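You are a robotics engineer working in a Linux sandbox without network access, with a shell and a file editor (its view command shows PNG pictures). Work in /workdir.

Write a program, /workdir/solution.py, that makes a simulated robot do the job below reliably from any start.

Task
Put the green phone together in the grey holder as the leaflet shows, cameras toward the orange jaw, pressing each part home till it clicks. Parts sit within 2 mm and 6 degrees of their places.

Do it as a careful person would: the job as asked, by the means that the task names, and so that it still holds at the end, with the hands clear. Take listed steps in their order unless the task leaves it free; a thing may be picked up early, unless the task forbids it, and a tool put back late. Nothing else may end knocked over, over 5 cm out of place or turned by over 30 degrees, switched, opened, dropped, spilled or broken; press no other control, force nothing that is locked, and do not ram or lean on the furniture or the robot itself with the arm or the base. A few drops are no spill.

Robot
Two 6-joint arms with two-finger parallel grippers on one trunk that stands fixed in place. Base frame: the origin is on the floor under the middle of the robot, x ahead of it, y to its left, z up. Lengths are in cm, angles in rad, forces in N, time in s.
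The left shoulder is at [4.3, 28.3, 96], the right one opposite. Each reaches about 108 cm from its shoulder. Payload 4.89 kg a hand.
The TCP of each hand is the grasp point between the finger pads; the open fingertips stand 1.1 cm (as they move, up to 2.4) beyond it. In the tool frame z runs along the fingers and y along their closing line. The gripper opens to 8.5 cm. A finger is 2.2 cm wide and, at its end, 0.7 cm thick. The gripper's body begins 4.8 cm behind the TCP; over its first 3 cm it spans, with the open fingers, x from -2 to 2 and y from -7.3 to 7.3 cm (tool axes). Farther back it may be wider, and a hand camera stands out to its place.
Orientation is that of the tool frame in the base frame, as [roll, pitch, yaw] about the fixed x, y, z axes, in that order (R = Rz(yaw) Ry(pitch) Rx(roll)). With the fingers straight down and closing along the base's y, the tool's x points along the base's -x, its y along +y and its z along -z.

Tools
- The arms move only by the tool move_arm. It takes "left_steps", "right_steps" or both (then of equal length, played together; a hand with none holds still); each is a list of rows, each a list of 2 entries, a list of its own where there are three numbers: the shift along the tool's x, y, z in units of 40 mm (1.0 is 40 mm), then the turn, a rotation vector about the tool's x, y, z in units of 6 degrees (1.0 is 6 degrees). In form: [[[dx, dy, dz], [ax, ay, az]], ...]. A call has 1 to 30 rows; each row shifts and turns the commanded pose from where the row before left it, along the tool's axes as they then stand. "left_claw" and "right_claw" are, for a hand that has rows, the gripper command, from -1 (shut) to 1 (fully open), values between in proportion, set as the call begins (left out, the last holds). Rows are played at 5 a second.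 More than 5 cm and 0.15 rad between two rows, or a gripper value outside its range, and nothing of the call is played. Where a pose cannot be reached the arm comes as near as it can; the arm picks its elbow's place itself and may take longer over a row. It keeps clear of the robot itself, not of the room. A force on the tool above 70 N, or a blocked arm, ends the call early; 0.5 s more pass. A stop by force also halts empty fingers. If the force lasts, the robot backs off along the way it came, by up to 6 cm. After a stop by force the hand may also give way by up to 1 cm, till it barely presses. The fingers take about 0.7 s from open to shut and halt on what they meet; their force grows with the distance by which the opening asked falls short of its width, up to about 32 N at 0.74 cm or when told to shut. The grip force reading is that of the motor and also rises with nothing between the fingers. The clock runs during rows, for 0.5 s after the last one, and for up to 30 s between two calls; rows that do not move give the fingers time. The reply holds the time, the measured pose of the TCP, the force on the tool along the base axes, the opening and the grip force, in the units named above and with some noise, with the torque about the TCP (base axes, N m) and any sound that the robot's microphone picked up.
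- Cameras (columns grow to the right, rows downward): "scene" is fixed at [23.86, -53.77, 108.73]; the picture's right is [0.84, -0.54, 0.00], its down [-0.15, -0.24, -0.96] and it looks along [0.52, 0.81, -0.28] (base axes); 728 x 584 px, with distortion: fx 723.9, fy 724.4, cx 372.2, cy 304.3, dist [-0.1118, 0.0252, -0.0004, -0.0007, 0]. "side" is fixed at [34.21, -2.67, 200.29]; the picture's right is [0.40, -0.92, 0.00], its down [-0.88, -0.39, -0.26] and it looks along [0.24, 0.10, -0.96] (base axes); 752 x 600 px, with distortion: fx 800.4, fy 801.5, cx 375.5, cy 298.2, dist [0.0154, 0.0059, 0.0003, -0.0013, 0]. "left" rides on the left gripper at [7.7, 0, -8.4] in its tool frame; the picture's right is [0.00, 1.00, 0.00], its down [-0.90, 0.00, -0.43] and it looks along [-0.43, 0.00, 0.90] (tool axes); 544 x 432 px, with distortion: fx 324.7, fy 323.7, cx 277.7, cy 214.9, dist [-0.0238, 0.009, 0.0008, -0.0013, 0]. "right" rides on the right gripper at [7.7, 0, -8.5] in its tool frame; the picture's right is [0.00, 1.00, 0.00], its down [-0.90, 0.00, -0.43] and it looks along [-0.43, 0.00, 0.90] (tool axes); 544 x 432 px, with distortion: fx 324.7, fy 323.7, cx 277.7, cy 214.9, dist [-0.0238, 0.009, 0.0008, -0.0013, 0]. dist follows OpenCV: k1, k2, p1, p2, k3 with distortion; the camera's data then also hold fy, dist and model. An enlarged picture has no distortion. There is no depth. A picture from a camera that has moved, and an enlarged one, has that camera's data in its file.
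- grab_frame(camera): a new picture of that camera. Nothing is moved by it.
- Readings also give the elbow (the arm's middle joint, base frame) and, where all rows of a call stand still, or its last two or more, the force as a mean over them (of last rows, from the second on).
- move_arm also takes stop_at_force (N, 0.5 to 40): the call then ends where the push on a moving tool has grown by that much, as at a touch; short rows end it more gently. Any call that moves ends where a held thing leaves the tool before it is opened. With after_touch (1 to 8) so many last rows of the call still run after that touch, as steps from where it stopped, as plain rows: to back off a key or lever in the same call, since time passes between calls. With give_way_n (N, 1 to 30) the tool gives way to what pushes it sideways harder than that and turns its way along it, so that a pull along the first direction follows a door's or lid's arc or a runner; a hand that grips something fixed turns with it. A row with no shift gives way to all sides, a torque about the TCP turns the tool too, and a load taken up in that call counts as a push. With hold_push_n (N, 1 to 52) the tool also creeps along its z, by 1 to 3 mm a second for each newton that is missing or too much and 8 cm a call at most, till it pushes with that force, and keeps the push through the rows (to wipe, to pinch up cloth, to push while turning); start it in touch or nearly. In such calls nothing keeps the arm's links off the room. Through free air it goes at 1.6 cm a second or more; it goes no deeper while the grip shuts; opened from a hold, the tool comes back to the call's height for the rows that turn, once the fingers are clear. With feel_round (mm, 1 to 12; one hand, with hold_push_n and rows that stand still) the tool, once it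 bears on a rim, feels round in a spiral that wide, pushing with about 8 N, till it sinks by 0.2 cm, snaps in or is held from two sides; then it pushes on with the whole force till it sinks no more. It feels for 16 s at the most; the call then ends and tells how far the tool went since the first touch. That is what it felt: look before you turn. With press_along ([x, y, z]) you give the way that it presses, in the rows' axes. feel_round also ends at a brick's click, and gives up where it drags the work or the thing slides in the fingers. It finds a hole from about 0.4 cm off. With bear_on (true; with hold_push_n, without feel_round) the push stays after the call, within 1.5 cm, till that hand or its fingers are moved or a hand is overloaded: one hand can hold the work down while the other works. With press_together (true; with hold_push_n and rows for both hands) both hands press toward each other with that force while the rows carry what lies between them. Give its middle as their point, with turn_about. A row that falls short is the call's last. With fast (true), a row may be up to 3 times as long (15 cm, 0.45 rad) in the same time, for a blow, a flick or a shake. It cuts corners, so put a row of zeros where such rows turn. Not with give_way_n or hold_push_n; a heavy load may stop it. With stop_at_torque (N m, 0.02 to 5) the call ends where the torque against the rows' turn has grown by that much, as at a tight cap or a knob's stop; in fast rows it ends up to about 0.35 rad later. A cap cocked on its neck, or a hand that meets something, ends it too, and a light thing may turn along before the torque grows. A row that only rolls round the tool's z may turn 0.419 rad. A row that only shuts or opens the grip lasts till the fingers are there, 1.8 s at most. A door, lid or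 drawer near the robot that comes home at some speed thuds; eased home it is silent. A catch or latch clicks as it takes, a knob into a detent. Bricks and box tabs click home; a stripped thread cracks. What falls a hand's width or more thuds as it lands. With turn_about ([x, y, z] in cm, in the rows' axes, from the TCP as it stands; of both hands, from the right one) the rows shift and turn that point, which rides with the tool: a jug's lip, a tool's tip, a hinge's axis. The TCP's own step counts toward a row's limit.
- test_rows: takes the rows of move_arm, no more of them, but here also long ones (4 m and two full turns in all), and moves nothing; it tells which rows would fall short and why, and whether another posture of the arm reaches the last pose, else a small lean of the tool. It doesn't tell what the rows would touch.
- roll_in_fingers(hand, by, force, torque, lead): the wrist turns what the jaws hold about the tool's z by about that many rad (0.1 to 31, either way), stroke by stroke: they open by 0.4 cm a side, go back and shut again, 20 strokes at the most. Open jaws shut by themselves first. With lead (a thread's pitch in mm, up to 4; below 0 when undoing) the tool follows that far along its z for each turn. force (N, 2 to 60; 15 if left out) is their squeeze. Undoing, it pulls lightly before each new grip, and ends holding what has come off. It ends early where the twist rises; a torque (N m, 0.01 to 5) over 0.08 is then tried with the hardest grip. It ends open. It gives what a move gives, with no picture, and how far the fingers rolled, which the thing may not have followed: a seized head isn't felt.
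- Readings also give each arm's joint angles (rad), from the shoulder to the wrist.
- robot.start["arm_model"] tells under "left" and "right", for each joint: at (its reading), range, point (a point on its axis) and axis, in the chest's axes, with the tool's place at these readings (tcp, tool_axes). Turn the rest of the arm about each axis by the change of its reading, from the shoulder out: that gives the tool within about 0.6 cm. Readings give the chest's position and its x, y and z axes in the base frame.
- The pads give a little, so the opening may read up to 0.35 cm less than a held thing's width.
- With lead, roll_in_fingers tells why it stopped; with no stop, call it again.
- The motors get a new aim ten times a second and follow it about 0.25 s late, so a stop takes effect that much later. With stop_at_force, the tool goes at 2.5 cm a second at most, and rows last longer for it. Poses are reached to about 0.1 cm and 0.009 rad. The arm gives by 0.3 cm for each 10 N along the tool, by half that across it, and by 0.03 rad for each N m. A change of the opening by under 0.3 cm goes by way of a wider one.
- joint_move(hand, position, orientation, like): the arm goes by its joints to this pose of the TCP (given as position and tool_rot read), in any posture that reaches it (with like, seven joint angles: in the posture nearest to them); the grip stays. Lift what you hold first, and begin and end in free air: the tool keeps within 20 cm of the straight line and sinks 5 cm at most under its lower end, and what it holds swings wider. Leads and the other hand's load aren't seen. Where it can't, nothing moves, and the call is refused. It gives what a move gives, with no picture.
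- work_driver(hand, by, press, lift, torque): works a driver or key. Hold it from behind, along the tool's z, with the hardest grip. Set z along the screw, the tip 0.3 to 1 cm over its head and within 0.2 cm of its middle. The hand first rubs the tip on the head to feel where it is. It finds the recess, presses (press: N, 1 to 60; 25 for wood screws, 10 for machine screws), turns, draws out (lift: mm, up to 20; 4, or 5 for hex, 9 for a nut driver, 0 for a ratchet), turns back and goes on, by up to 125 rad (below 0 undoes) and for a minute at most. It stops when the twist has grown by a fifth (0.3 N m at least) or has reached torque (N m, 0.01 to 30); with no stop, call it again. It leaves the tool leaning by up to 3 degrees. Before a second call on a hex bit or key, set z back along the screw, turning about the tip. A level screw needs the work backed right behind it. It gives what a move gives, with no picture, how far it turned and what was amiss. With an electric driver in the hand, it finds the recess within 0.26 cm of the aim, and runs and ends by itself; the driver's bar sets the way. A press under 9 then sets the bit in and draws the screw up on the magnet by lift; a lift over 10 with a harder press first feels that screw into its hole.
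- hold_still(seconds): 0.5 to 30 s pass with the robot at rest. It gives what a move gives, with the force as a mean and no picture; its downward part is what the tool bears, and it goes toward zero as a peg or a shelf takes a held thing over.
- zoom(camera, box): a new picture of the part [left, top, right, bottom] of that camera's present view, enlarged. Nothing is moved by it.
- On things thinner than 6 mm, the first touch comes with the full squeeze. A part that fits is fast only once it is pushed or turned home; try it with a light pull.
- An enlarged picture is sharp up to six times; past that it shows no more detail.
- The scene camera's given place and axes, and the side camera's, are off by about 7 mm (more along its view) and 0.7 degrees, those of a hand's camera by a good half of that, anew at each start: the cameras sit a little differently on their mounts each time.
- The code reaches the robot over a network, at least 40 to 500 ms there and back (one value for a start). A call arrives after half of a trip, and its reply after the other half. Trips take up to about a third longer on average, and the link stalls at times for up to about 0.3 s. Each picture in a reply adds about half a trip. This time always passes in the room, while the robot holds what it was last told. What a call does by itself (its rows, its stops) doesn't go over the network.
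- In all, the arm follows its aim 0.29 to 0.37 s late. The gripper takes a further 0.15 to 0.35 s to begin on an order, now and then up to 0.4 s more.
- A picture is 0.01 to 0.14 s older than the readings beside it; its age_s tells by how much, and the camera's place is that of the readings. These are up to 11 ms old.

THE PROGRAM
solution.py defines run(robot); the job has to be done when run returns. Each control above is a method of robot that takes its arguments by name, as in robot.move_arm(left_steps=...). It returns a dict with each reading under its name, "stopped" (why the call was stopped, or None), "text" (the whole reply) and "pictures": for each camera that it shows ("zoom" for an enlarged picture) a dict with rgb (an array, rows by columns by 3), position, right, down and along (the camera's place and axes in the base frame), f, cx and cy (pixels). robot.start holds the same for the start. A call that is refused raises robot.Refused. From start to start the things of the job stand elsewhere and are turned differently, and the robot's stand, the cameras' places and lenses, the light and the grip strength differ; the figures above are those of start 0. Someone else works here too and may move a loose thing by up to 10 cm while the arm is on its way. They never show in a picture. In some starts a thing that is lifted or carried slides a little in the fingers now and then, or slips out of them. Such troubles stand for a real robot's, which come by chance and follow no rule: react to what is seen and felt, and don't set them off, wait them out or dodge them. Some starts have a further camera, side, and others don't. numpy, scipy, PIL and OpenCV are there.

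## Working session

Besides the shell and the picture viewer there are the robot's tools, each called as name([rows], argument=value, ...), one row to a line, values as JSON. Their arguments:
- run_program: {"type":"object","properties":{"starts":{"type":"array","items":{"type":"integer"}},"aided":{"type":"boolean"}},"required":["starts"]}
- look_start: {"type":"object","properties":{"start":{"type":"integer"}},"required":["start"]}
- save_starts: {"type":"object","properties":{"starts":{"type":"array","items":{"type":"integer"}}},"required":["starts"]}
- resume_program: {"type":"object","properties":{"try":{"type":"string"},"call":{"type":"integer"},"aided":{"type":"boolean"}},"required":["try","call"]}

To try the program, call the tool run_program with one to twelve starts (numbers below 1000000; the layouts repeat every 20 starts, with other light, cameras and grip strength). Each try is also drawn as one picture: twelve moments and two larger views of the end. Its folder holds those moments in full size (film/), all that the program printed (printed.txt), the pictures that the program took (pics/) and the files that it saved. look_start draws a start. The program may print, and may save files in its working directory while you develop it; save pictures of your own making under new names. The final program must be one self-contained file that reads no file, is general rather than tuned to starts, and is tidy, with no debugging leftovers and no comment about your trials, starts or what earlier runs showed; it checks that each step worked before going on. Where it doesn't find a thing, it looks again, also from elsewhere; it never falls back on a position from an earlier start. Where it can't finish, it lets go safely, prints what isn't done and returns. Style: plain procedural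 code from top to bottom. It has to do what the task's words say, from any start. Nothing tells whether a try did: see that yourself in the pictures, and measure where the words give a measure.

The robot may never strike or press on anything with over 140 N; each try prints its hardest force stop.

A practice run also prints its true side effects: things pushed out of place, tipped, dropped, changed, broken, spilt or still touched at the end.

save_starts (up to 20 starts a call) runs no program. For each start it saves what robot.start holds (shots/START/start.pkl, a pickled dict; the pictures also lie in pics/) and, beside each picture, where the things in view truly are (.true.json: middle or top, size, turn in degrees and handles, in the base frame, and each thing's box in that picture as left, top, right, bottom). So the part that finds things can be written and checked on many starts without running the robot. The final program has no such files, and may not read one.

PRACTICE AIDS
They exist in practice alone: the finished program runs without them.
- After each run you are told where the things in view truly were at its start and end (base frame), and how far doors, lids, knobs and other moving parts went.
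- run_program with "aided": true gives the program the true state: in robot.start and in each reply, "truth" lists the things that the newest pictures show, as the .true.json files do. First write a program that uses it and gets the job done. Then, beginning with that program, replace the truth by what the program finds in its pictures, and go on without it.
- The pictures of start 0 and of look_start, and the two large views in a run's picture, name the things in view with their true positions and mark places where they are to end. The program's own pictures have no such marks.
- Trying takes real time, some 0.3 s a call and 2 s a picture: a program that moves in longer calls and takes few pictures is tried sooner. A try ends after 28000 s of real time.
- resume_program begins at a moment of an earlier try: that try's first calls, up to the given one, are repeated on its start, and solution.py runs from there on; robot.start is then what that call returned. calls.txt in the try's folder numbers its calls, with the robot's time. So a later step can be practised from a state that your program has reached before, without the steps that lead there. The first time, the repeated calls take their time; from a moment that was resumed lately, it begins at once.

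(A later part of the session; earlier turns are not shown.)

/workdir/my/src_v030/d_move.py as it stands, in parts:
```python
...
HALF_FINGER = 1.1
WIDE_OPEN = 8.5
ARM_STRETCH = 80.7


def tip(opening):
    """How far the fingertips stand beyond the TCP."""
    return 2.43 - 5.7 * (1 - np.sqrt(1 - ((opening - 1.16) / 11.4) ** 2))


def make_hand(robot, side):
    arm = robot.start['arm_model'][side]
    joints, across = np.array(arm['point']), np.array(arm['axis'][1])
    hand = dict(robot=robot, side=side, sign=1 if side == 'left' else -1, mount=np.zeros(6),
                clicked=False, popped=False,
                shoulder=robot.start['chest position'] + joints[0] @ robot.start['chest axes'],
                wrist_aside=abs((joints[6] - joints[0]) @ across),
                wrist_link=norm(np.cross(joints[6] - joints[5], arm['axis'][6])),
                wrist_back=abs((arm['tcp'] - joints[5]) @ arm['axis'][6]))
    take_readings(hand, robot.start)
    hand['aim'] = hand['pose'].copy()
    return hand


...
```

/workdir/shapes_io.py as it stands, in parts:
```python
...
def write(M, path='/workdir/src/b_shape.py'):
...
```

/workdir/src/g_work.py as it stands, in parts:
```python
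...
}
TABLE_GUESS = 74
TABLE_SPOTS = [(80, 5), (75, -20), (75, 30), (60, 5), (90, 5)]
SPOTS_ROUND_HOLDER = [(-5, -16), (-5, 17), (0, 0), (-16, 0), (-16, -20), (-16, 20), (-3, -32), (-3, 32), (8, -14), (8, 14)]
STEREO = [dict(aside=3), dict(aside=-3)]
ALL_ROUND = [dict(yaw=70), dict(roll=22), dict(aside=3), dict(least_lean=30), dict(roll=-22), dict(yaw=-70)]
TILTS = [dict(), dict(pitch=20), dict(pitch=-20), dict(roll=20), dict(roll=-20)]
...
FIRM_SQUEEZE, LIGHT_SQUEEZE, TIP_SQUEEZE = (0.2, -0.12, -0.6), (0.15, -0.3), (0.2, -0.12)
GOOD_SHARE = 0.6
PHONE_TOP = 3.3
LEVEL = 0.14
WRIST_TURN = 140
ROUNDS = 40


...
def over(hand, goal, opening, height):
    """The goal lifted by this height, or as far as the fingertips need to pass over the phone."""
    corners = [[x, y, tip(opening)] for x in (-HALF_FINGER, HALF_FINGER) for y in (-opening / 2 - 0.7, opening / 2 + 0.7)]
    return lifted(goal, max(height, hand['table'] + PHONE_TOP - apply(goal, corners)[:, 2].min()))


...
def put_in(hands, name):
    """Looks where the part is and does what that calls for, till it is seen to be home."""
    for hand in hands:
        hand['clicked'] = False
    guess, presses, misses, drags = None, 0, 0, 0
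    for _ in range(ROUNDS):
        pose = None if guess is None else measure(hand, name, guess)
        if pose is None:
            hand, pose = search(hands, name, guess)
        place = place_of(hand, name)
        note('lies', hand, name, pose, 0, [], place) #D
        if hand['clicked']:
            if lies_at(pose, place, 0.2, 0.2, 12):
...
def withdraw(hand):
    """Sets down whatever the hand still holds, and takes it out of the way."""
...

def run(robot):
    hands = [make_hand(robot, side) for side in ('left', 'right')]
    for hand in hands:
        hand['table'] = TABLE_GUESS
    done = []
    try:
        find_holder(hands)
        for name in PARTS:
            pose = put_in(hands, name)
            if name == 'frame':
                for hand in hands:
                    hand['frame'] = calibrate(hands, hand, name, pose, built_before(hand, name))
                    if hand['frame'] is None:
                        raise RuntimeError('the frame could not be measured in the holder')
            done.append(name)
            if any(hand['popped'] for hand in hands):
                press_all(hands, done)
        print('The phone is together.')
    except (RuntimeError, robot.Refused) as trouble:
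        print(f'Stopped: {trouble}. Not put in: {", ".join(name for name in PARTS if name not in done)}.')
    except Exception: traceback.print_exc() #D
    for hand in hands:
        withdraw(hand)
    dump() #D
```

```bash
cd /workdir; cp solution.py my/sol_v030.py; python3 - <<'E'
p='src/g_work.py'; s=open(p).read()
s=s.replace("""    except Exception: traceback.print_exc() #D
    for hand in hands:
        withdraw(hand)
""","""    except Exception: traceback.print_exc() #D
    finally:
        for hand in hands:
            withdraw(hand)
""")
s=s.replace("""    for hand in hands:
        hand['table'] = TABLE_GUESS
    done = []""","""    done = []""")
s=s.replace("TABLE_GUESS = 74\n","")
s=s.replace("""    corners = [[x, y, tip(opening)] for x in (-HALF_FINGER, HALF_FINGER) for y in (-opening / 2 - 0.7, opening / 2 + 0.7)]
""","""    outside = opening / 2 + 0.7
    corners = [[x, y, tip(opening)] for x in (-HALF_FINGER, HALF_FINGER) for y in (-outside, outside)]
""")
s=s.replace("""SPOTS_ROUND_HOLDER = [(-5, -16), (-5, 17), (0, 0), (-16, 0), (-16, -20), (-16, 20), (-3, -32), (-3, 32), (8, -14), (8, 14)]
""","""SPOTS_ROUND_HOLDER = [(-5, -16), (-5, 17), (0, 0), (-16, 0), (-16, -20), (-16, 20), (-3, -32), (-3, 32),
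                      (8, -14), (8, 14)]
""")
s=s.replace("""TABLE_SPOTS = [""","""# Where the cameras are aimed in search of the holder (x, y) and of the parts (u, v).
TABLE_SPOTS = [""")
s=s.replace("""STEREO = [""","""# Viewpoints for close pictures, and the tilts from which a fit is begun.
STEREO = [""")
s=s.replace("""GOOD_SHARE = 0.6
PHONE_TOP = 3.3
LEVEL = 0.14
WRIST_TURN = 140
ROUNDS = 40
""","""GOOD_SHARE = 0.6  # of a shape's edges, seen where they should be
PHONE_TOP = 3.3  # over the table
LEVEL = 0.14  # the steepest slope of the fingers' closing line
WRIST_TURN = 140  # degrees either way
ROUNDS = 40  # of looking and acting, for each part
""")
s=s.replace("""def run(robot):
""","""def run(robot):
""")
open(p,'w').write(s)
p='src/d_move.py'; s=open(p).read()
s=s.replace("ARM_STRETCH = 80.7\n","ARM_STRETCH = 80.7\nTABLE_GUESS = 74\n")
s=s.replace("""def make_hand(robot, side):
""","""def make_hand(robot, side):
    \"\"\"All that is known of one arm and of what its camera has seen.\"\"\"
""")
s=s.replace("                clicked=False, popped=False,\n","                table=TABLE_GUESS, width=0.0, clicked=False, popped=False,\n")
open(p,'w').write(s)
E
python3 build.py final; python3 -m pyflakes solution.py 2>&1 | head; grep -n "#D\|note(\|say(\|LOG\|pickle\|open(\|truth\|time\.\|traceback" solution.py; awk 'length>124{print FILENAME": "FNR": "length}' solution.py; grep -n "^ *#" solution.py; sed -n 1,16p solution.py; sed -n '/^def put_in/,$p' solution.py
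python3 - <<'E'
import ast,re
s=open('/workdir/solution.py').read(); t=ast.parse(s)
names=[n.name for n in t.body if isinstance(n,ast.FunctionDef)]+[x.id for n in t.body if isinstance(n,ast.Assign) for tg in n.targets for x in ast.walk(tg) if isinstance(x,ast.Name)]
print('unused:',[n for n in names if len(re.findall(r'\b'+n+r'\b',s))<2])
E
```

```text
1062 lines
python3.13: No module named pyflakes
16:# ---------------------------------------------------------------- shapes
163:# ---------------------------------------------------------------- poses
203:# ---------------------------------------------------------------- moving
298:# ---------------------------------------------------------------- pictures
388:# ---------------------------------------------------------------- fitting a shape's edges
515:# ---------------------------------------------------------------- matching a shape's sketch
608:# ---------------------------------------------------------------- finding the things
610:# The parts in the leaflet's order. For each: its place (the frame's on the holder, the others' on the frame),
611:# where along u it is gripped, and how far under its foot the fingertips reach then.
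626:# Where the cameras are aimed in search of the holder (x, y) and of the parts (u, v).
630:# Viewpoints for close pictures, and the tilts from which a fit is begun.
634:# The steps by which the fingers shut, each as the opening less the part's width.
781:# ---------------------------------------------------------------- handling the parts
"""Puts the green phone together in the grey holder.

Every thing is known by its shape, a list of coloured blocks and discs in its own axes: u along the
phone toward the orange jaw, v to the left, z up from its foot. A thing is found roughly by matching
its sketch against a picture, and exactly by fitting its edges in close pictures of the hand cameras.
Poses are 4 x 4 matrices in the base frame; lengths are in cm.
"""
import cv2
import numpy as np
from numpy.linalg import inv, norm
from scipy import fft
from scipy.optimize import least_squares
from scipy.spatial.transform import Rotation


# ---------------------------------------------------------------- shapes
def put_in(hands, name):
    """Looks where the part is and does what that calls for, till it is seen to be home."""
    for hand in hands:
        hand['clicked'] = False
    guess, presses, misses, drags = None, 0, 0, 0
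    for _ in range(ROUNDS):
        pose = None if guess is None else measure(hand, name, guess)
        if pose is None:
            hand, pose = search(hands, name, guess)
        place = place_of(hand, name)
        if hand['clicked']:
            if lies_at(pose, place, 0.2, 0.2, 12):
                return pose
            hand['clicked'] = False
        if presses < 3 and lies_at(pose, place, 0.7, 0.7, 40):
            press(hand, name, pose)
            guess, presses = place, presses + 1
            continue
        plans = [plan for plan in plan_grips(hands, name, pose) if abs((pose @ plan[2])[2, 1]) < LEVEL * (1 + drags)]
        if misses < len(plans):
            hand, width, grip = plans[misses]
            make_room(hands, hand)
            held = pick(hand, name, pose, width, grip)
            if held is None:
                guess, misses = pose, misses + 1
            else:
                guess, presses, misses = carry(hand, name, pose, held), 0, 0
        elif drags < 4:
            guess, misses, drags = dislodge(hand, name, pose), 0, drags + 1
        else:
            raise RuntimeError(f'the {name} could not be gripped')
    raise RuntimeError(f'the {name} did not go home')


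def press_all(hands, names):
    """A pop means that some catch has let go, so each of these parts is pressed again."""
    for hand in hands:
        hand['popped'] = False
    for name in names:
        hand = nearer_hand(hands, place_of(hands[0], name)[:3, 3])
        make_room(hands, hand)
        hand['clicked'] = False
        press(hand, name, place_of(hand, name))


def withdraw(hand):
    """Sets down whatever the hand still holds, and takes it out of the way."""
    if hand['squeeze'] > 2 and hand['opening'] > 0.5:
        touch(hand, lifted(hand['aim'], hand['table'] - hand['pose'][2, 3]))
        move(hand, hand['aim'], hand['opening'] + 0.5, still=1)
    rise(hand, hand['table'] + CLEAR)
    park(hand)


def run(robot):
    hands = [make_hand(robot, side) for side in ('left', 'right')]
    done = []
    try:
        find_holder(hands)
        for name in PARTS:
            pose = put_in(hands, name)
            if name == 'frame':
                for hand in hands:
                    hand['frame'] = calibrate(hands, hand, name, pose, built_before(hand, name))
                    if hand['frame'] is None:
                        raise RuntimeError('the frame could not be measured in the holder')
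            done.append(name)
            if any(hand['popped'] for hand in hands):
                press_all(hands, done)
        print('The phone is together.')
    except (RuntimeError, robot.Refused) as trouble:
        print(f'Stopped: {trouble}. Not put in: {", ".join(name for name in PARTS if name not in done)}.')
    finally:
        for hand in hands:
            withdraw(hand)
unused: ['run']
```

```bash
cd /workdir; cp solution.py my/sol_final031.py; rm -rf my/src_v031; cp -r src my/src_v031; md5sum solution.py
```

```text
d61a14a105825e3e7a7446e550df8de3  solution.py
```

run_program(starts=[84,85,86,87,88,89,90,91,96,97,100,119])

```text
start 84: the program ran to its end; ended at 987 s after 600 calls; force stops 0; side effects: none; picture: runs/031_start84/film.png
truly, at the start (base frame, cm): bare phone frame middle [70.5, 6.8, 75.5], turned -90.0 degrees; main board middle [66.6, -17.4, 75.4], turned -101.0 degrees; main camera middle [77.5, -18.7, 75.5], turned -101.0 degrees; earpiece middle [70.4, -28.1, 75.4], turned -101.0 degrees; wide camera middle [71.5, -22.8, 75.5], turned -101.0 degrees; usb board middle [75.5, -29.1, 75.4], turned -101.0 degrees; vibration motor middle [76.6, -23.8, 75.4], turned -101.0 degrees; loudspeaker middle [72.4, -17.7, 75.5], turned -101.0 degrees; slim battery middle [77.9, 15.2, 75.4], turned -90.0 degrees; board cover middle [65.1, -25.2, 75.3], turned -101.0 degrees; port cover middle [60.7, -20.7, 75.3], turned -101.0 degrees; green back shell middle [57.1, 10.9, 74.7], turned -158.0 degrees; large parts mat middle [70.5, 11.0, 74.6], turned -90.0 degrees; green phone leaflet middle [91.9, -5.0, 88.5], turned -90.0 degrees; small parts mat middle [68.9, -22.3, 74.6], turned -101.0 degrees; red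 tape gun middle [72.4, 35.4, 76.9], turned 10.0 degrees
truly, at the end (base frame, cm): bare phone frame middle [70.0, -5.0, 76.3], turned -90.0 degrees; main board middle [73.8, -5.9, 76.5], turned -90.0 degrees; main camera middle [75.4, -3.2, 76.6], turned -90.0 degrees; earpiece middle [75.8, -5.1, 76.6], turned -90.0 degrees; wide camera middle [73.8, -3.2, 76.6], turned -90.0 degrees; usb board middle [64.4, -3.9, 76.5], turned -90.0 degrees; vibration motor middle [65.6, -3.4, 76.6], turned -89.0 degrees; loudspeaker middle [64.9, -6.6, 76.6], turned -90.0 degrees; slim battery middle [69.3, -5.0, 76.6], turned -90.0 degrees; board cover middle [73.8, -5.9, 76.8], turned -90.0 degrees; port cover middle [64.4, -3.9, 76.8], turned -89.0 degrees; green back shell middle [70.0, -5.0, 76.8], turned -90.0 degrees; brown return carton right bottom flap middle [61.3, 55.0, 74.4], turned to -0.0 degrees (shut 90.0, open 0.0); brown return carton back bottom flap middle [60.9, 58.0, 75.1], turned to 0.0 degrees (shut 90.0, open 0.0); red tape gun middle [72.4, 35.4, 76.9], turned 10.0 degrees; brown return carton right wall middle [69.0, 55.0, 74.4], turned to 2.0 degrees (shut 90.0, open 0.0)
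truly, parts that move: brown return carton right bottom flap turns from 90 (shut) to 0 (open) degrees: -0 at the start, -0 to -0 on the way, -0 at the end; brown return carton back bottom flap turns from 90 (shut) to 0 (open) degrees: 0 at the start, 0 to 0 on the way, 0 at the end; brown return carton right wall turns from 90 (shut) to 0 (open) degrees: 2 at the start, 2 to 2 on the way, 2 at the end
The phone is together.

start 85: the program ran to its end; ended at 939 s after 585 calls; force stops 0; side effects: none; picture: runs/031_start85/film.png
truly, at the start (base frame, cm): bare phone frame middle [84.3, 5.4, 75.5], turned -93.0 degrees; main board middle [82.1, -16.1, 75.4], turned -97.0 degrees; main camera middle [93.1, -16.6, 75.5], turned -97.0 degrees; earpiece middle [86.7, -26.5, 75.4], turned -97.0 degrees; wide camera middle [87.3, -21.1, 75.5], turned -97.0 degrees; usb board middle [91.9, -27.1, 75.4], turned -97.0 degrees; vibration motor middle [92.5, -21.7, 75.4], turned -97.0 degrees; loudspeaker middle [87.9, -16.0, 75.5], turned -97.0 degrees; slim battery middle [92.1, 13.5, 75.4], turned -93.0 degrees; board cover middle [81.2, -24.0, 75.3], turned -97.0 degrees; port cover middle [76.4, -19.9, 75.3], turned -97.0 degrees; green back shell middle [76.1, 19.8, 74.6], turned -81.0 degrees; large parts mat middle [84.5, 9.6, 74.6], turned -93.0 degrees; small parts mat middle [84.8, -20.8, 74.6], turned -97.0 degrees
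truly, at the end (base frame, cm): bare phone frame middle [85.0, -5.0, 76.3], turned -90.0 degrees; main board middle [88.8, -5.9, 76.5], turned -90.0 degrees; main camera middle [90.4, -3.2, 76.6], turned -90.0 degrees; earpiece middle [90.8, -5.1, 76.6], turned -90.0 degrees; wide camera middle [88.8, -3.2, 76.6], turned -90.0 degrees; usb board middle [79.4, -3.9, 76.5], turned -91.0 degrees; vibration motor middle [80.6, -3.4, 76.6], turned -89.0 degrees; loudspeaker middle [80.0, -6.6, 76.6], turned -90.0 degrees; slim battery middle [84.3, -5.0, 76.6], turned -90.0 degrees; board cover middle [88.8, -5.9, 76.8], turned -91.0 degrees; port cover middle [79.4, -3.9, 76.8], turned -91.0 degrees; green back shell middle [85.0, -5.0, 76.8], turned -90.0 degrees; brown return carton right bottom flap middle [76.3, 55.0, 74.4], turned to -0.0 degrees (shut 90.0, open 0.0); brown return carton back bottom flap middle [75.9, 58.0, 75.1], turned to 0.0 degrees (shut 90.0, open 0.0); brown return carton right wall middle [84.0, 55.0, 74.4], turned to 2.0 degrees (shut 90.0, open 0.0); brown return carton back wall middle [84.0, 58.0, 75.1], turned to 178.0 degrees (shut 90.0, open 0.0)
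truly, parts that move: light switch rocker turns from -7 (shut) to 7 (open) degrees: 7 at the start, 7 to 7 on the way, 7 at the end; brown return carton right bottom flap turns from 90 (shut) to 0 (open) degrees: -0 at the start, -0 to -0 on the way, -0 at the end; brown return carton back bottom flap turns from 90 (shut) to 0 (open) degrees: 0 at the start, 0 to 0 on the way, 0 at the end; brown return carton right wall turns from 90 (shut) to 0 (open) degrees: 2 at the start, 2 to 2 on the way, 2 at the end; brown return carton back wall turns from 90 (shut) to 0 (open) degrees: 178 at the start, 178 to 178 on the way, 178 at the end
The phone is together.

start 86: the program ran to its end; ended at 1000 s after 603 calls; force stops 0; side effects: none; picture: runs/031_start86/film.png
truly, at the start (base frame, cm): bare phone frame middle [79.7, 9.0, 75.5], turned -88.0 degrees; main board middle [75.7, -11.7, 75.4], turned -77.0 degrees; main camera middle [86.2, -8.5, 75.5], turned -77.0 degrees; earpiece middle [83.5, -20.0, 75.4], turned -77.0 degrees; wide camera middle [82.3, -14.7, 75.5], turned -77.0 degrees; usb board middle [88.6, -18.9, 75.4], turned -77.0 degrees; vibration motor middle [87.4, -13.6, 75.4], turned -77.0 degrees; loudspeaker middle [81.2, -9.7, 75.5], turned -77.0 degrees; slim battery middle [86.8, 17.7, 75.4], turned -88.0 degrees; board cover middle [77.5, -19.5, 75.3], turned -77.0 degrees; port cover middle [71.6, -17.2, 75.3], turned -77.0 degrees; green back shell middle [65.4, 10.1, 74.6], turned -177.0 degrees; large parts mat middle [79.6, 13.2, 74.6], turned -88.0 degrees; small parts mat middle [79.8, -15.3, 74.6], turned -77.0 degrees; red tape gun middle [82.4, 40.4, 76.9], turned 10.0 degrees
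truly, at the end (base frame, cm): bare phone frame middle [80.0, 0.0, 76.3], turned -90.0 degrees; main board middle [83.8, -0.9, 76.5], turned -90.0 degrees; main camera middle [85.4, 1.8, 76.6], turned -91.0 degrees; earpiece middle [85.8, -0.1, 76.6], turned -91.0 degrees; wide camera middle [83.8, 1.8, 76.6], turned -89.0 degrees; usb board middle [74.4, 1.1, 76.5], turned -90.0 degrees; vibration motor middle [75.6, 1.6, 76.6], turned -90.0 degrees; loudspeaker middle [74.9, -1.6, 76.6], turned -90.0 degrees; slim battery middle [79.3, 0.0, 76.6], turned -90.0 degrees; board cover middle [83.8, -0.9, 76.8], turned -91.0 degrees; port cover middle [74.4, 1.1, 76.8], turned -91.0 degrees; green back shell middle [80.0, 0.0, 76.8], turned -90.0 degrees; red tape gun middle [82.4, 40.4, 76.9], turned 10.0 degrees; brown return carton right wall middle [79.0, 60.0, 74.4], turned to 2.0 degrees (shut 90.0, open 0.0); brown return carton back wall middle [79.0, 63.0, 75.1], turned to 178.0 degrees (shut 90.0, open 0.0)
truly, parts that move: light switch rocker turns from -7 (shut) to 7 (open) degrees: 7 at the start, 7 to 7 on the way, 7 at the end; brown return carton right wall turns from 90 (shut) to 0 (open) degrees: 2 at the start, 2 to 2 on the way, 2 at the end; brown return carton back wall turns from 90 (shut) to 0 (open) degrees: 178 at the start, 178 to 178 on the way, 178 at the end
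The phone is together.

start 87: the program ran to its end; ended at 754 s after 513 calls; force stops 0; side effects: none; picture: runs/031_start87/film.png
truly, at the start (base frame, cm): bare phone frame middle [80.5, 11.8, 75.5], turned -90.0 degrees; main board middle [74.7, -9.4, 75.4], turned -86.0 degrees; main camera middle [85.6, -8.0, 75.5], turned -86.0 degrees; earpiece middle [81.1, -18.9, 75.4], turned -86.0 degrees; wide camera middle [80.8, -13.5, 75.5], turned -86.0 degrees; usb board middle [86.3, -18.5, 75.4], turned -86.0 degrees; vibration motor middle [86.0, -13.1, 75.4], turned -86.0 degrees; loudspeaker middle [80.5, -8.3, 75.5], turned -86.0 degrees; slim battery middle [87.9, 20.2, 75.4], turned -90.0 degrees; board cover middle [75.2, -17.4, 75.3], turned -86.0 degrees; port cover middle [69.8, -14.2, 75.3], turned -86.0 degrees; green back shell middle [67.0, 12.1, 74.6], turned -175.0 degrees; large parts mat middle [80.5, 16.0, 74.6], turned -90.0 degrees; small parts mat middle [78.2, -13.6, 74.6], turned -86.0 degrees
truly, at the end (base frame, cm): bare phone frame middle [80.0, 0.0, 76.3], turned -90.0 degrees; main board middle [83.8, -0.9, 76.5], turned -90.0 degrees; main camera middle [85.4, 1.8, 76.6], turned -90.0 degrees; earpiece middle [85.8, 0.0, 76.6], turned -90.0 degrees; wide camera middle [83.8, 1.8, 76.6], turned -91.0 degrees; usb board middle [74.4, 1.1, 76.5], turned -90.0 degrees; vibration motor middle [75.6, 1.6, 76.6], turned -90.0 degrees; loudspeaker middle [75.0, -1.6, 76.6], turned -90.0 degrees; slim battery middle [79.3, 0.0, 76.6], turned -90.0 degrees; board cover middle [83.8, -0.9, 76.8], turned -90.0 degrees; port cover middle [74.4, 1.1, 76.8], turned -90.0 degrees; green back shell middle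 [80.0, 0.0, 76.8], turned -90.0 degrees; brown return carton right bottom flap middle [71.3, 60.0, 74.4], turned to -0.0 degrees (shut 90.0, open 0.0); brown return carton back bottom flap middle [70.9, 63.0, 75.1], turned to 0.0 degrees (shut 90.0, open 0.0); red tape gun middle [82.4, 40.4, 76.9], turned 10.0 degrees; brown return carton right wall middle [79.0, 60.0, 74.4], turned to 2.0 degrees (shut 90.0, open 0.0)
truly, parts that move: light switch rocker turns from -7 (shut) to 7 (open) degrees: 7 at the start, 7 to 7 on the way, 7 at the end; brown return carton right bottom flap turns from 90 (shut) to 0 (open) degrees: -0 at the start, -0 to -0 on the way, -0 at the end; brown return carton back bottom flap turns from 90 (shut) to 0 (open) degrees: 0 at the start, 0 to 0 on the way, 0 at the end; brown return carton right wall turns from 90 (shut) to 0 (open) degrees: 2 at the start, 2 to 2 on the way, 2 at the end; brown return carton right top flap turns from 90 (shut) to 0 (open) degrees: -0 at the start, -0 to -0 on the way, -0 at the end
The phone is together.

start 88: the program ran to its end; ended at 730 s after 533 calls; force stops 0; side effects: none; picture: runs/031_start88/film.png
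truly, at the start (base frame, cm): bare phone frame middle [77.8, 17.5, 75.5], turned -84.0 degrees; main board middle [75.4, -8.5, 75.4], turned -92.0 degrees; main camera middle [86.4, -8.0, 75.5], turned -92.0 degrees; earpiece middle [80.9, -18.4, 75.4], turned -92.0 degrees; wide camera middle [81.0, -13.1, 75.5], turned -92.0 degrees; usb board middle [86.1, -18.6, 75.4], turned -92.0 degrees; vibration motor middle [86.2, -13.2, 75.4], turned -92.0 degrees; loudspeaker middle [81.2, -7.9, 75.5], turned -92.0 degrees; slim battery middle [84.4, 26.6, 75.4], turned -84.0 degrees; board cover middle [75.1, -16.5, 75.3], turned -92.0 degrees; port cover middle [70.0, -12.7, 75.3], turned -92.0 degrees; green back shell middle [71.4, 25.3, 75.0], turned -84.0 degrees; large parts mat middle [77.4, 21.7, 74.6], turned -84.0 degrees; small parts mat middle [78.4, -13.0, 74.6], turned -92.0 degrees; red tape gun middle [82.4, 45.4, 76.9], turned 10.0 degrees
truly, at the end (base frame, cm): bare phone frame middle [80.0, 5.0, 76.3], turned -90.0 degrees; main board middle [83.8, 4.1, 76.5], turned -90.0 degrees; main camera middle [85.4, 6.8, 76.6], turned -90.0 degrees; earpiece middle [85.8, 4.9, 76.6], turned -91.0 degrees; wide camera middle [83.8, 6.8, 76.6], turned -91.0 degrees; usb board middle [74.4, 6.1, 76.5], turned -90.0 degrees; vibration motor middle [75.6, 6.6, 76.6], turned -90.0 degrees; loudspeaker middle [75.0, 3.4, 76.6], turned -90.0 degrees; slim battery middle [79.3, 5.0, 76.6], turned -90.0 degrees; board cover middle [83.8, 4.1, 76.8], turned -91.0 degrees; port cover middle [74.4, 6.1, 76.8], turned -91.0 degrees; green back shell middle [80.0, 5.0, 76.8], turned -90.0 degrees; large parts mat middle [77.4, 21.7, 74.6], turned -84.0 degrees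; brown return carton right bottom flap middle [71.3, 65.0, 74.4], turned to -0.0 degrees (shut 90.0, open 0.0); red tape gun middle [82.4, 45.4, 76.9], turned 10.0 degrees; brown return carton back bottom flap middle [70.9, 68.0, 75.1], turned to 0.0 degrees (shut 90.0, open 0.0)
truly, parts that move: brown return carton right bottom flap turns from 90 (shut) to 0 (open) degrees: -0 at the start, -0 to -0 on the way, -0 at the end; brown return carton back bottom flap turns from 90 (shut) to 0 (open) degrees: 0 at the start, 0 to 0 on the way, 0 at the end; brown return carton right top flap turns from 90 (shut) to 0 (open) degrees: -0 at the start, -0 to -0 on the way, -0 at the end; brown return carton right wall turns from 90 (shut) to 0 (open) degrees: 2 at the start, 2 to 2 on the way, 2 at the end
The phone is together.

start 89: the program ran to its end; ended at 936 s after 574 calls; force stops 0; side effects: none; picture: runs/031_start89/film.png
truly, at the start (base frame, cm): bare phone frame middle [75.7, 27.6, 75.5], turned -86.0 degrees; main board middle [71.2, 5.8, 75.4], turned -95.0 degrees; main camera middle [82.2, 5.6, 75.5], turned -95.0 degrees; earpiece middle [76.1, -4.5, 75.4], turned -95.0 degrees; wide camera middle [76.6, 0.9, 75.5], turned -95.0 degrees; usb board middle [81.3, -5.0, 75.4], turned -95.0 degrees; vibration motor middle [81.8, 0.4, 75.4], turned -95.0 degrees; loudspeaker middle [77.1, 6.1, 75.5], turned -95.0 degrees; slim battery middle [82.5, 36.5, 75.4], turned -86.0 degrees; board cover middle [70.5, -2.2, 75.3], turned -95.0 degrees; port cover middle [65.6, 1.9, 75.3], turned -95.0 degrees; green back shell middle [69.5, 35.6, 75.0], turned -86.0 degrees; large parts mat middle [75.4, 31.8, 74.6], turned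 -86.0 degrees; green phone leaflet middle [96.9, 15.0, 88.5], turned -90.0 degrees; red tape gun middle [77.4, 55.4, 76.9], turned 10.0 degrees; small parts mat middle [74.0, 1.1, 74.6], turned -95.0 degrees
truly, at the end (base frame, cm): bare phone frame middle [75.0, 15.0, 76.3], turned -90.0 degrees; main board middle [78.8, 14.1, 76.5], turned -90.0 degrees; main camera middle [80.4, 16.8, 76.6], turned -92.0 degrees; earpiece middle [80.8, 14.9, 76.6], turned -90.0 degrees; wide camera middle [78.8, 16.8, 76.6], turned -90.0 degrees; usb board middle [69.4, 16.1, 76.5], turned -90.0 degrees; vibration motor middle [70.6, 16.6, 76.6], turned -90.0 degrees; loudspeaker middle [70.0, 13.4, 76.6], turned -91.0 degrees; slim battery middle [74.3, 15.0, 76.6], turned -90.0 degrees; board cover middle [78.8, 14.1, 76.8], turned -90.0 degrees; port cover middle [69.4, 16.1, 76.8], turned -91.0 degrees; green back shell middle [75.0, 15.0, 76.8], turned -90.0 degrees; large parts mat middle [75.4, 31.8, 74.6], turned -86.0 degrees; red tape gun middle [77.4, 55.4, 76.9], turned 10.0 degrees
truly, parts that move: brown return carton right top flap turns from 90 (shut) to 0 (open) degrees: -0 at the start, -0 to -0 on the way, -0 at the end
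The phone is together.

start 90: the program ran to its end; ended at 1027 s after 576 calls; force stops 0; side effects: none; picture: runs/031_start90/film.png
truly, at the start (base frame, cm): bare phone frame middle [72.4, 22.2, 75.5], turned -92.0 degrees; main board middle [68.7, -3.7, 75.4], turned -94.0 degrees; main camera middle [79.7, -3.8, 75.5], turned -94.0 degrees; earpiece middle [73.8, -13.9, 75.4], turned -94.0 degrees; wide camera middle [74.2, -8.6, 75.5], turned -94.0 degrees; usb board middle [78.9, -14.3, 75.4], turned -94.0 degrees; vibration motor middle [79.3, -8.9, 75.4], turned -94.0 degrees; loudspeaker middle [74.5, -3.4, 75.5], turned -94.0 degrees; slim battery middle [80.0, 30.4, 75.4], turned -92.0 degrees; board cover middle [68.1, -11.7, 75.3], turned -94.0 degrees; port cover middle [63.2, -7.7, 75.3], turned -94.0 degrees; green back shell middle [67.0, 30.8, 75.0], turned -92.0 degrees; large parts mat middle [72.5, 26.4, 74.6], turned -92.0 degrees; green phone leaflet middle [96.9, 15.6, 88.5], turned -88.0 degrees; small parts mat middle [71.6, -8.4, 74.6], turned -94.0 degrees; red tape gun middle [77.4, 50.4, 76.9], turned 10.0 degrees
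truly, at the end (base frame, cm): bare phone frame middle [75.0, 10.0, 76.3], turned -90.0 degrees; main board middle [78.8, 9.1, 76.5], turned -90.0 degrees; main camera middle [80.4, 11.8, 76.6], turned -90.0 degrees; earpiece middle [80.8, 9.9, 76.6], turned -89.0 degrees; wide camera middle [78.8, 11.8, 76.6], turned -90.0 degrees; usb board middle [69.4, 11.1, 76.5], turned -90.0 degrees; vibration motor middle [70.6, 11.6, 76.6], turned -90.0 degrees; loudspeaker middle [70.0, 8.4, 76.6], turned -90.0 degrees; slim battery middle [74.3, 10.0, 76.6], turned -90.0 degrees; board cover middle [78.8, 9.1, 76.8], turned -88.0 degrees; port cover middle [69.4, 11.1, 76.8], turned -90.0 degrees; green back shell middle [75.0, 10.0, 76.8], turned -90.0 degrees; large parts mat middle [72.5, 26.4, 74.6], turned -92.0 degrees; red tape gun middle [77.4, 50.4, 76.9], turned 10.0 degrees; brown return carton right bottom flap middle [66.3, 70.0, 74.4], turned to -0.0 degrees (shut 90.0, open 0.0); brown return carton back bottom flap middle [65.9, 73.0, 75.1], turned to 0.0 degrees (shut 90.0, open 0.0)
truly, parts that move: light switch rocker turns from -7 (shut) to 7 (open) degrees: 7 at the start, 7 to 7 on the way, 7 at the end; brown return carton right bottom flap turns from 90 (shut) to 0 (open) degrees: -0 at the start, -0 to -0 on the way, -0 at the end; brown return carton back bottom flap turns from 90 (shut) to 0 (open) degrees: 0 at the start, 0 to 0 on the way, 0 at the end; brown return carton right wall turns from 90 (shut) to 0 (open) degrees: 2 at the start, 2 to 2 on the way, 2 at the end
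The phone is together.

start 91: the program ran to its end; ended at 943 s after 571 calls; force stops 0; side effects: none; picture: runs/031_start91/film.png
truly, at the start (base frame, cm): bare phone frame middle [75.4, 27.6, 75.5], turned -77.0 degrees; main board middle [73.1, 1.9, 75.4], turned -84.0 degrees; main camera middle [84.0, 3.8, 75.5], turned -84.0 degrees; earpiece middle [79.9, -7.2, 75.4], turned -84.0 degrees; wide camera middle [79.3, -1.9, 75.5], turned -84.0 degrees; usb board middle [85.1, -6.7, 75.4], turned -84.0 degrees; vibration motor middle [84.5, -1.3, 75.4], turned -84.0 degrees; loudspeaker middle [78.8, 3.3, 75.5], turned -84.0 degrees; slim battery middle [80.8, 37.4, 75.4], turned -77.0 degrees; board cover middle [74.0, -6.1, 75.3], turned -84.0 degrees; port cover middle [68.4, -3.0, 75.3], turned -84.0 degrees; green back shell middle [68.1, 34.6, 75.0], turned -77.0 degrees; large parts mat middle [74.5, 31.7, 74.6], turned -77.0 degrees; red tape gun middle [77.4, 55.4, 76.9], turned 10.0 degrees; small parts mat middle [76.8, -2.1, 74.6], turned -84.0 degrees
truly, at the end (base frame, cm): bare phone frame middle [75.0, 15.0, 76.3], turned -90.0 degrees; main board middle [78.8, 14.1, 76.5], turned -90.0 degrees; main camera middle [80.4, 16.8, 76.6], turned -90.0 degrees; earpiece middle [80.8, 14.9, 76.6], turned -90.0 degrees; wide camera middle [78.8, 16.8, 76.6], turned -89.0 degrees; usb board middle [69.4, 16.1, 76.5], turned -90.0 degrees; vibration motor middle [70.6, 16.6, 76.6], turned -90.0 degrees; loudspeaker middle [70.0, 13.4, 76.6], turned -90.0 degrees; slim battery middle [74.3, 15.0, 76.6], turned -90.0 degrees; board cover middle [78.8, 14.1, 76.8], turned -90.0 degrees; port cover middle [69.4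, 16.1, 76.8], turned -90.0 degrees; green back shell middle [75.0, 15.0, 76.8], turned -90.0 degrees; large parts mat middle [74.5, 31.7, 74.6], turned -77.0 degrees; red tape gun middle [77.4, 55.4, 76.9], turned 10.0 degrees
truly, parts that move: light switch rocker turns from -7 (shut) to 7 (open) degrees: 7 at the start, 7 to 7 on the way, 7 at the end; brown return carton right top flap turns from 90 (shut) to 0 (open) degrees: -0 at the start, -0 to -0 on the way, -0 at the end; brown return carton right wall turns from 90 (shut) to 0 (open) degrees: 2 at the start, 2 to 2 on the way, 2 at the end
The phone is together.

start 96: the program ran to its end; ended at 793 s after 531 calls; force stops 0; side effects: none; picture: runs/031_start96/film.png
truly, at the start (base frame, cm): bare phone frame middle [89.6, 5.1, 75.5], turned -94.0 degrees; main board middle [80.9, -16.8, 75.4], turned -88.0 degrees; main camera middle [91.8, -15.6, 75.5], turned -88.0 degrees; earpiece middle [87.0, -26.4, 75.4], turned -88.0 degrees; wide camera middle [86.8, -21.0, 75.5], turned -88.0 degrees; usb board middle [92.2, -26.2, 75.4], turned -88.0 degrees; vibration motor middle [92.0, -20.8, 75.4], turned -88.0 degrees; loudspeaker middle [86.6, -15.8, 75.5], turned -88.0 degrees; slim battery middle [97.6, 13.0, 75.4], turned -94.0 degrees; board cover middle [81.2, -24.8, 75.3], turned -88.0 degrees; port cover middle [75.8, -21.4, 75.3], turned -88.0 degrees; green back shell middle [84.6, 13.9, 75.0], turned -94.0 degrees; small parts mat middle [84.2, -21.1, 74.6], turned -88.0 degrees; large parts mat middle [89.9, 9.3, 74.6], turned -94.0 degrees
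truly, at the end (base frame, cm): bare phone frame middle [90.0, -5.0, 76.3], turned -90.0 degrees; main board middle [93.8, -5.9, 76.5], turned -90.0 degrees; main camera middle [95.4, -3.2, 76.6], turned -90.0 degrees; earpiece middle [95.8, -5.1, 76.6], turned -91.0 degrees; wide camera middle [93.8, -3.2, 76.6], turned -92.0 degrees; usb board middle [84.4, -3.9, 76.5], turned -90.0 degrees; vibration motor middle [85.6, -3.4, 76.6], turned -91.0 degrees; loudspeaker middle [84.9, -6.6, 76.6], turned -90.0 degrees; slim battery middle [89.3, -5.0, 76.6], turned -90.0 degrees; board cover middle [93.8, -5.9, 76.8], turned -90.0 degrees; port cover middle [84.4, -3.9, 76.8], turned -91.0 degrees; green back shell middle [90.0, -5.0, 76.8], turned -90.0 degrees; brown return carton right bottom flap middle [81.3, 55.0, 74.4], turned to -0.0 degrees (shut 90.0, open 0.0); brown return carton back bottom flap middle [80.9, 58.0, 75.1], turned to 0.0 degrees (shut 90.0, open 0.0)
truly, parts that move: light switch rocker turns from -7 (shut) to 7 (open) degrees: 7 at the start, 7 to 7 on the way, 7 at the end; brown return carton right bottom flap turns from 90 (shut) to 0 (open) degrees: -0 at the start, -0 to -0 on the way, -0 at the end; brown return carton back bottom flap turns from 90 (shut) to 0 (open) degrees: 0 at the start, 0 to 0 on the way, 0 at the end
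The phone is together.

start 97: the program ran to its end; ended at 1018 s after 543 calls; force stops 0; side effects: none; picture: runs/031_start97/film.png
truly, at the start (base frame, cm): bare phone frame middle [85.5, 16.8, 75.5], turned -90.0 degrees; main board middle [76.4, -8.6, 75.4], turned -79.0 degrees; main camera middle [87.1, -5.8, 75.5], turned -79.0 degrees; earpiece middle [83.9, -17.2, 75.4], turned -79.0 degrees; wide camera middle [82.9, -11.9, 75.5], turned -79.0 degrees; usb board middle [89.0, -16.2, 75.4], turned -79.0 degrees; vibration motor middle [88.0, -10.9, 75.4], turned -79.0 degrees; loudspeaker middle [82.0, -6.8, 75.5], turned -79.0 degrees; slim battery middle [92.9, 25.2, 75.4], turned -90.0 degrees; board cover middle [77.9, -16.5, 75.3], turned -79.0 degrees; port cover middle [72.1, -13.9, 75.3], turned -79.0 degrees; green back shell middle [70.5, 20.2, 74.6], turned -171.0 degrees; small parts mat middle [80.4, -12.4, 74.6], turned -79.0 degrees
truly, at the end (base frame, cm): bare phone frame middle [85.0, 5.0, 76.3], turned -90.0 degrees; main board middle [88.8, 4.1, 76.5], turned -90.0 degrees; main camera middle [90.4, 6.8, 76.6], turned -91.0 degrees; earpiece middle [90.8, 4.9, 76.6], turned -91.0 degrees; wide camera middle [88.8, 6.8, 76.6], turned -91.0 degrees; usb board middle [79.4, 6.1, 76.5], turned -90.0 degrees; vibration motor middle [80.6, 6.6, 76.6], turned -90.0 degrees; loudspeaker middle [80.0, 3.4, 76.6], turned -90.0 degrees; slim battery middle [84.3, 5.0, 76.6], turned -90.0 degrees; board cover middle [88.8, 4.1, 76.8], turned -90.0 degrees; port cover middle [79.4, 6.1, 76.8], turned -90.0 degrees; green back shell middle [85.0, 5.0, 76.8], turned -90.0 degrees; brown return carton right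 bottom flap middle [76.3, 65.0, 74.4], turned to -0.0 degrees (shut 90.0, open 0.0); brown return carton back bottom flap middle [75.9, 68.0, 75.1], turned to 0.0 degrees (shut 90.0, open 0.0); red tape gun middle [87.4, 45.4, 76.9], turned 10.0 degrees
truly, parts that move: light switch rocker turns from -7 (shut) to 7 (open) degrees: 7 at the start, 7 to 7 on the way, 7 at the end; brown return carton right bottom flap turns from 90 (shut) to 0 (open) degrees: -0 at the start, -0 to -0 on the way, -0 at the end; brown return carton back bottom flap turns from 90 (shut) to 0 (open) degrees: 0 at the start, 0 to 0 on the way, 0 at the end; brown return carton right wall turns from 90 (shut) to 0 (open) degrees: 2 at the start, 2 to 2 on the way, 2 at the end
The phone is together.

start 100: the program ran to its end; ended at 1046 s after 634 calls; force stops 0; side effects: none; picture: runs/031_start100/film.png
truly, at the start (base frame, cm): bare phone frame middle [70.7, 23.8, 75.5], turned -90.0 degrees; main board middle [62.4, 1.2, 75.4], turned -95.0 degrees; main camera middle [73.4, 1.1, 75.5], turned -95.0 degrees; earpiece middle [67.4, -9.1, 75.4], turned -95.0 degrees; wide camera middle [67.8, -3.7, 75.5], turned -95.0 degrees; usb board middle [72.6, -9.5, 75.4], turned -95.0 degrees; vibration motor middle [73.0, -4.1, 75.4], turned -95.0 degrees; loudspeaker middle [68.2, 1.5, 75.5], turned -95.0 degrees; slim battery middle [78.1, 32.2, 75.4], turned -90.0 degrees; board cover middle [61.8, -6.8, 75.3], turned -95.0 degrees; port cover middle [56.9, -2.8, 75.3], turned -95.0 degrees; green back shell middle [56.2, 32.0, 74.6], turned 174.0 degrees; large parts mat middle [70.7, 28.0, 74.6], turned -90.0 degrees; green phone leaflet middle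 [92.2, 13.7, 88.5], turned -89.0 degrees; small parts mat middle [65.2, -3.5, 74.6], turned -95.0 degrees; red tape gun middle [72.4, 50.4, 76.9], turned 10.0 degrees
truly, at the end (base frame, cm): bare phone frame middle [70.0, 10.0, 76.3], turned -90.0 degrees; main board middle [73.8, 9.1, 76.5], turned -90.0 degrees; main camera middle [75.4, 11.8, 76.6], turned -90.0 degrees; earpiece middle [75.8, 9.9, 76.6], turned -90.0 degrees; wide camera middle [73.8, 11.8, 76.6], turned -90.0 degrees; usb board middle [64.4, 11.1, 76.5], turned -90.0 degrees; vibration motor middle [65.6, 11.6, 76.6], turned -88.0 degrees; loudspeaker middle [65.0, 8.4, 76.6], turned -90.0 degrees; slim battery middle [69.3, 10.0, 76.6], turned -90.0 degrees; board cover middle [73.8, 9.1, 76.8], turned -89.0 degrees; port cover middle [64.4, 11.1, 76.8], turned -89.0 degrees; green back shell middle [70.0, 10.0, 76.8], turned -90.0 degrees; large parts mat middle [70.7, 28.1, 74.6], turned -90.0 degrees; red tape gun middle [72.4, 50.4, 76.9], turned 10.0 degrees; brown return carton right bottom flap middle [61.3, 70.0, 74.4], turned to -0.0 degrees (shut 90.0, open 0.0); brown return carton back bottom flap middle [60.9, 73.0, 75.1], turned to 0.0 degrees (shut 90.0, open 0.0)
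truly, parts that move: light switch rocker turns from -7 (shut) to 7 (open) degrees: 7 at the start, 7 to 7 on the way, 7 at the end; brown return carton right bottom flap turns from 90 (shut) to 0 (open) degrees: -0 at the start, -0 to -0 on the way, -0 at the end; brown return carton back bottom flap turns from 90 (shut) to 0 (open) degrees: 0 at the start, 0 to 0 on the way, 0 at the end; brown return carton right top flap turns from 90 (shut) to 0 (open) degrees: -0 at the start, -0 to -0 on the way, -0 at the end
The phone is together.

start 119: the program ran to its end; ended at 1283 s after 816 calls; force stops 0; side effects: none; picture: runs/031_start119/film.png
truly, at the start (base frame, cm): bare phone frame middle [85.5, 21.8, 75.5], turned -90.0 degrees; main board middle [77.4, -3.5, 75.4], turned -83.0 degrees; main camera middle [88.2, -1.4, 75.5], turned -83.0 degrees; earpiece middle [84.3, -12.5, 75.4], turned -83.0 degrees; wide camera middle [83.7, -7.1, 75.5], turned -83.0 degrees; usb board middle [89.5, -11.9, 75.4], turned -83.0 degrees; vibration motor middle [88.8, -6.5, 75.4], turned -83.0 degrees; loudspeaker middle [83.0, -2.0, 75.5], turned -83.0 degrees; slim battery middle [92.9, 30.2, 75.4], turned -90.0 degrees; board cover middle [78.3, -11.4, 75.3], turned -83.0 degrees; port cover middle [72.7, -8.5, 75.3], turned -83.0 degrees; green back shell middle [72.3, 18.6, 74.7], turned -8.0 degrees; large parts mat middle [85.5, 26.0, 74.6], turned -90.0 degrees; red tape gun middle [87.4, 50.4, 76.9], turned 10.0 degrees; small parts mat middle [81.1, -7.4, 74.6], turned -83.0 degrees
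truly, at the end (base frame, cm): bare phone frame middle [85.0, 10.0, 76.3], turned -90.0 degrees; main board middle [88.8, 9.1, 76.5], turned -90.0 degrees; main camera middle [90.4, 11.8, 76.6], turned -90.0 degrees; earpiece middle [90.8, 9.9, 76.6], turned -91.0 degrees; wide camera middle [88.8, 11.8, 76.6], turned -90.0 degrees; usb board middle [79.4, 11.1, 76.5], turned -90.0 degrees; vibration motor middle [80.6, 11.6, 76.6], turned -90.0 degrees; loudspeaker middle [80.0, 8.4, 76.6], turned -89.0 degrees; slim battery middle [84.3, 10.0, 76.6], turned -90.0 degrees; board cover middle [88.8, 9.1, 76.8], turned -90.0 degrees; port cover middle [79.4, 11.1, 76.8], turned -90.0 degrees; green back shell middle [85.0, 10.0, 76.8], turned -90.0 degrees; large parts mat middle [85.5, 26.0, 74.6], turned -90.0 degrees
truly, parts that move: light switch rocker turns from -7 (shut) to 7 (open) degrees: 7 at the start, 7 to 7 on the way, 7 at the end; brown return carton right top flap turns from 90 (shut) to 0 (open) degrees: -0 at the start, -0 to -0 on the way, -0 at the end
The phone is together.
```

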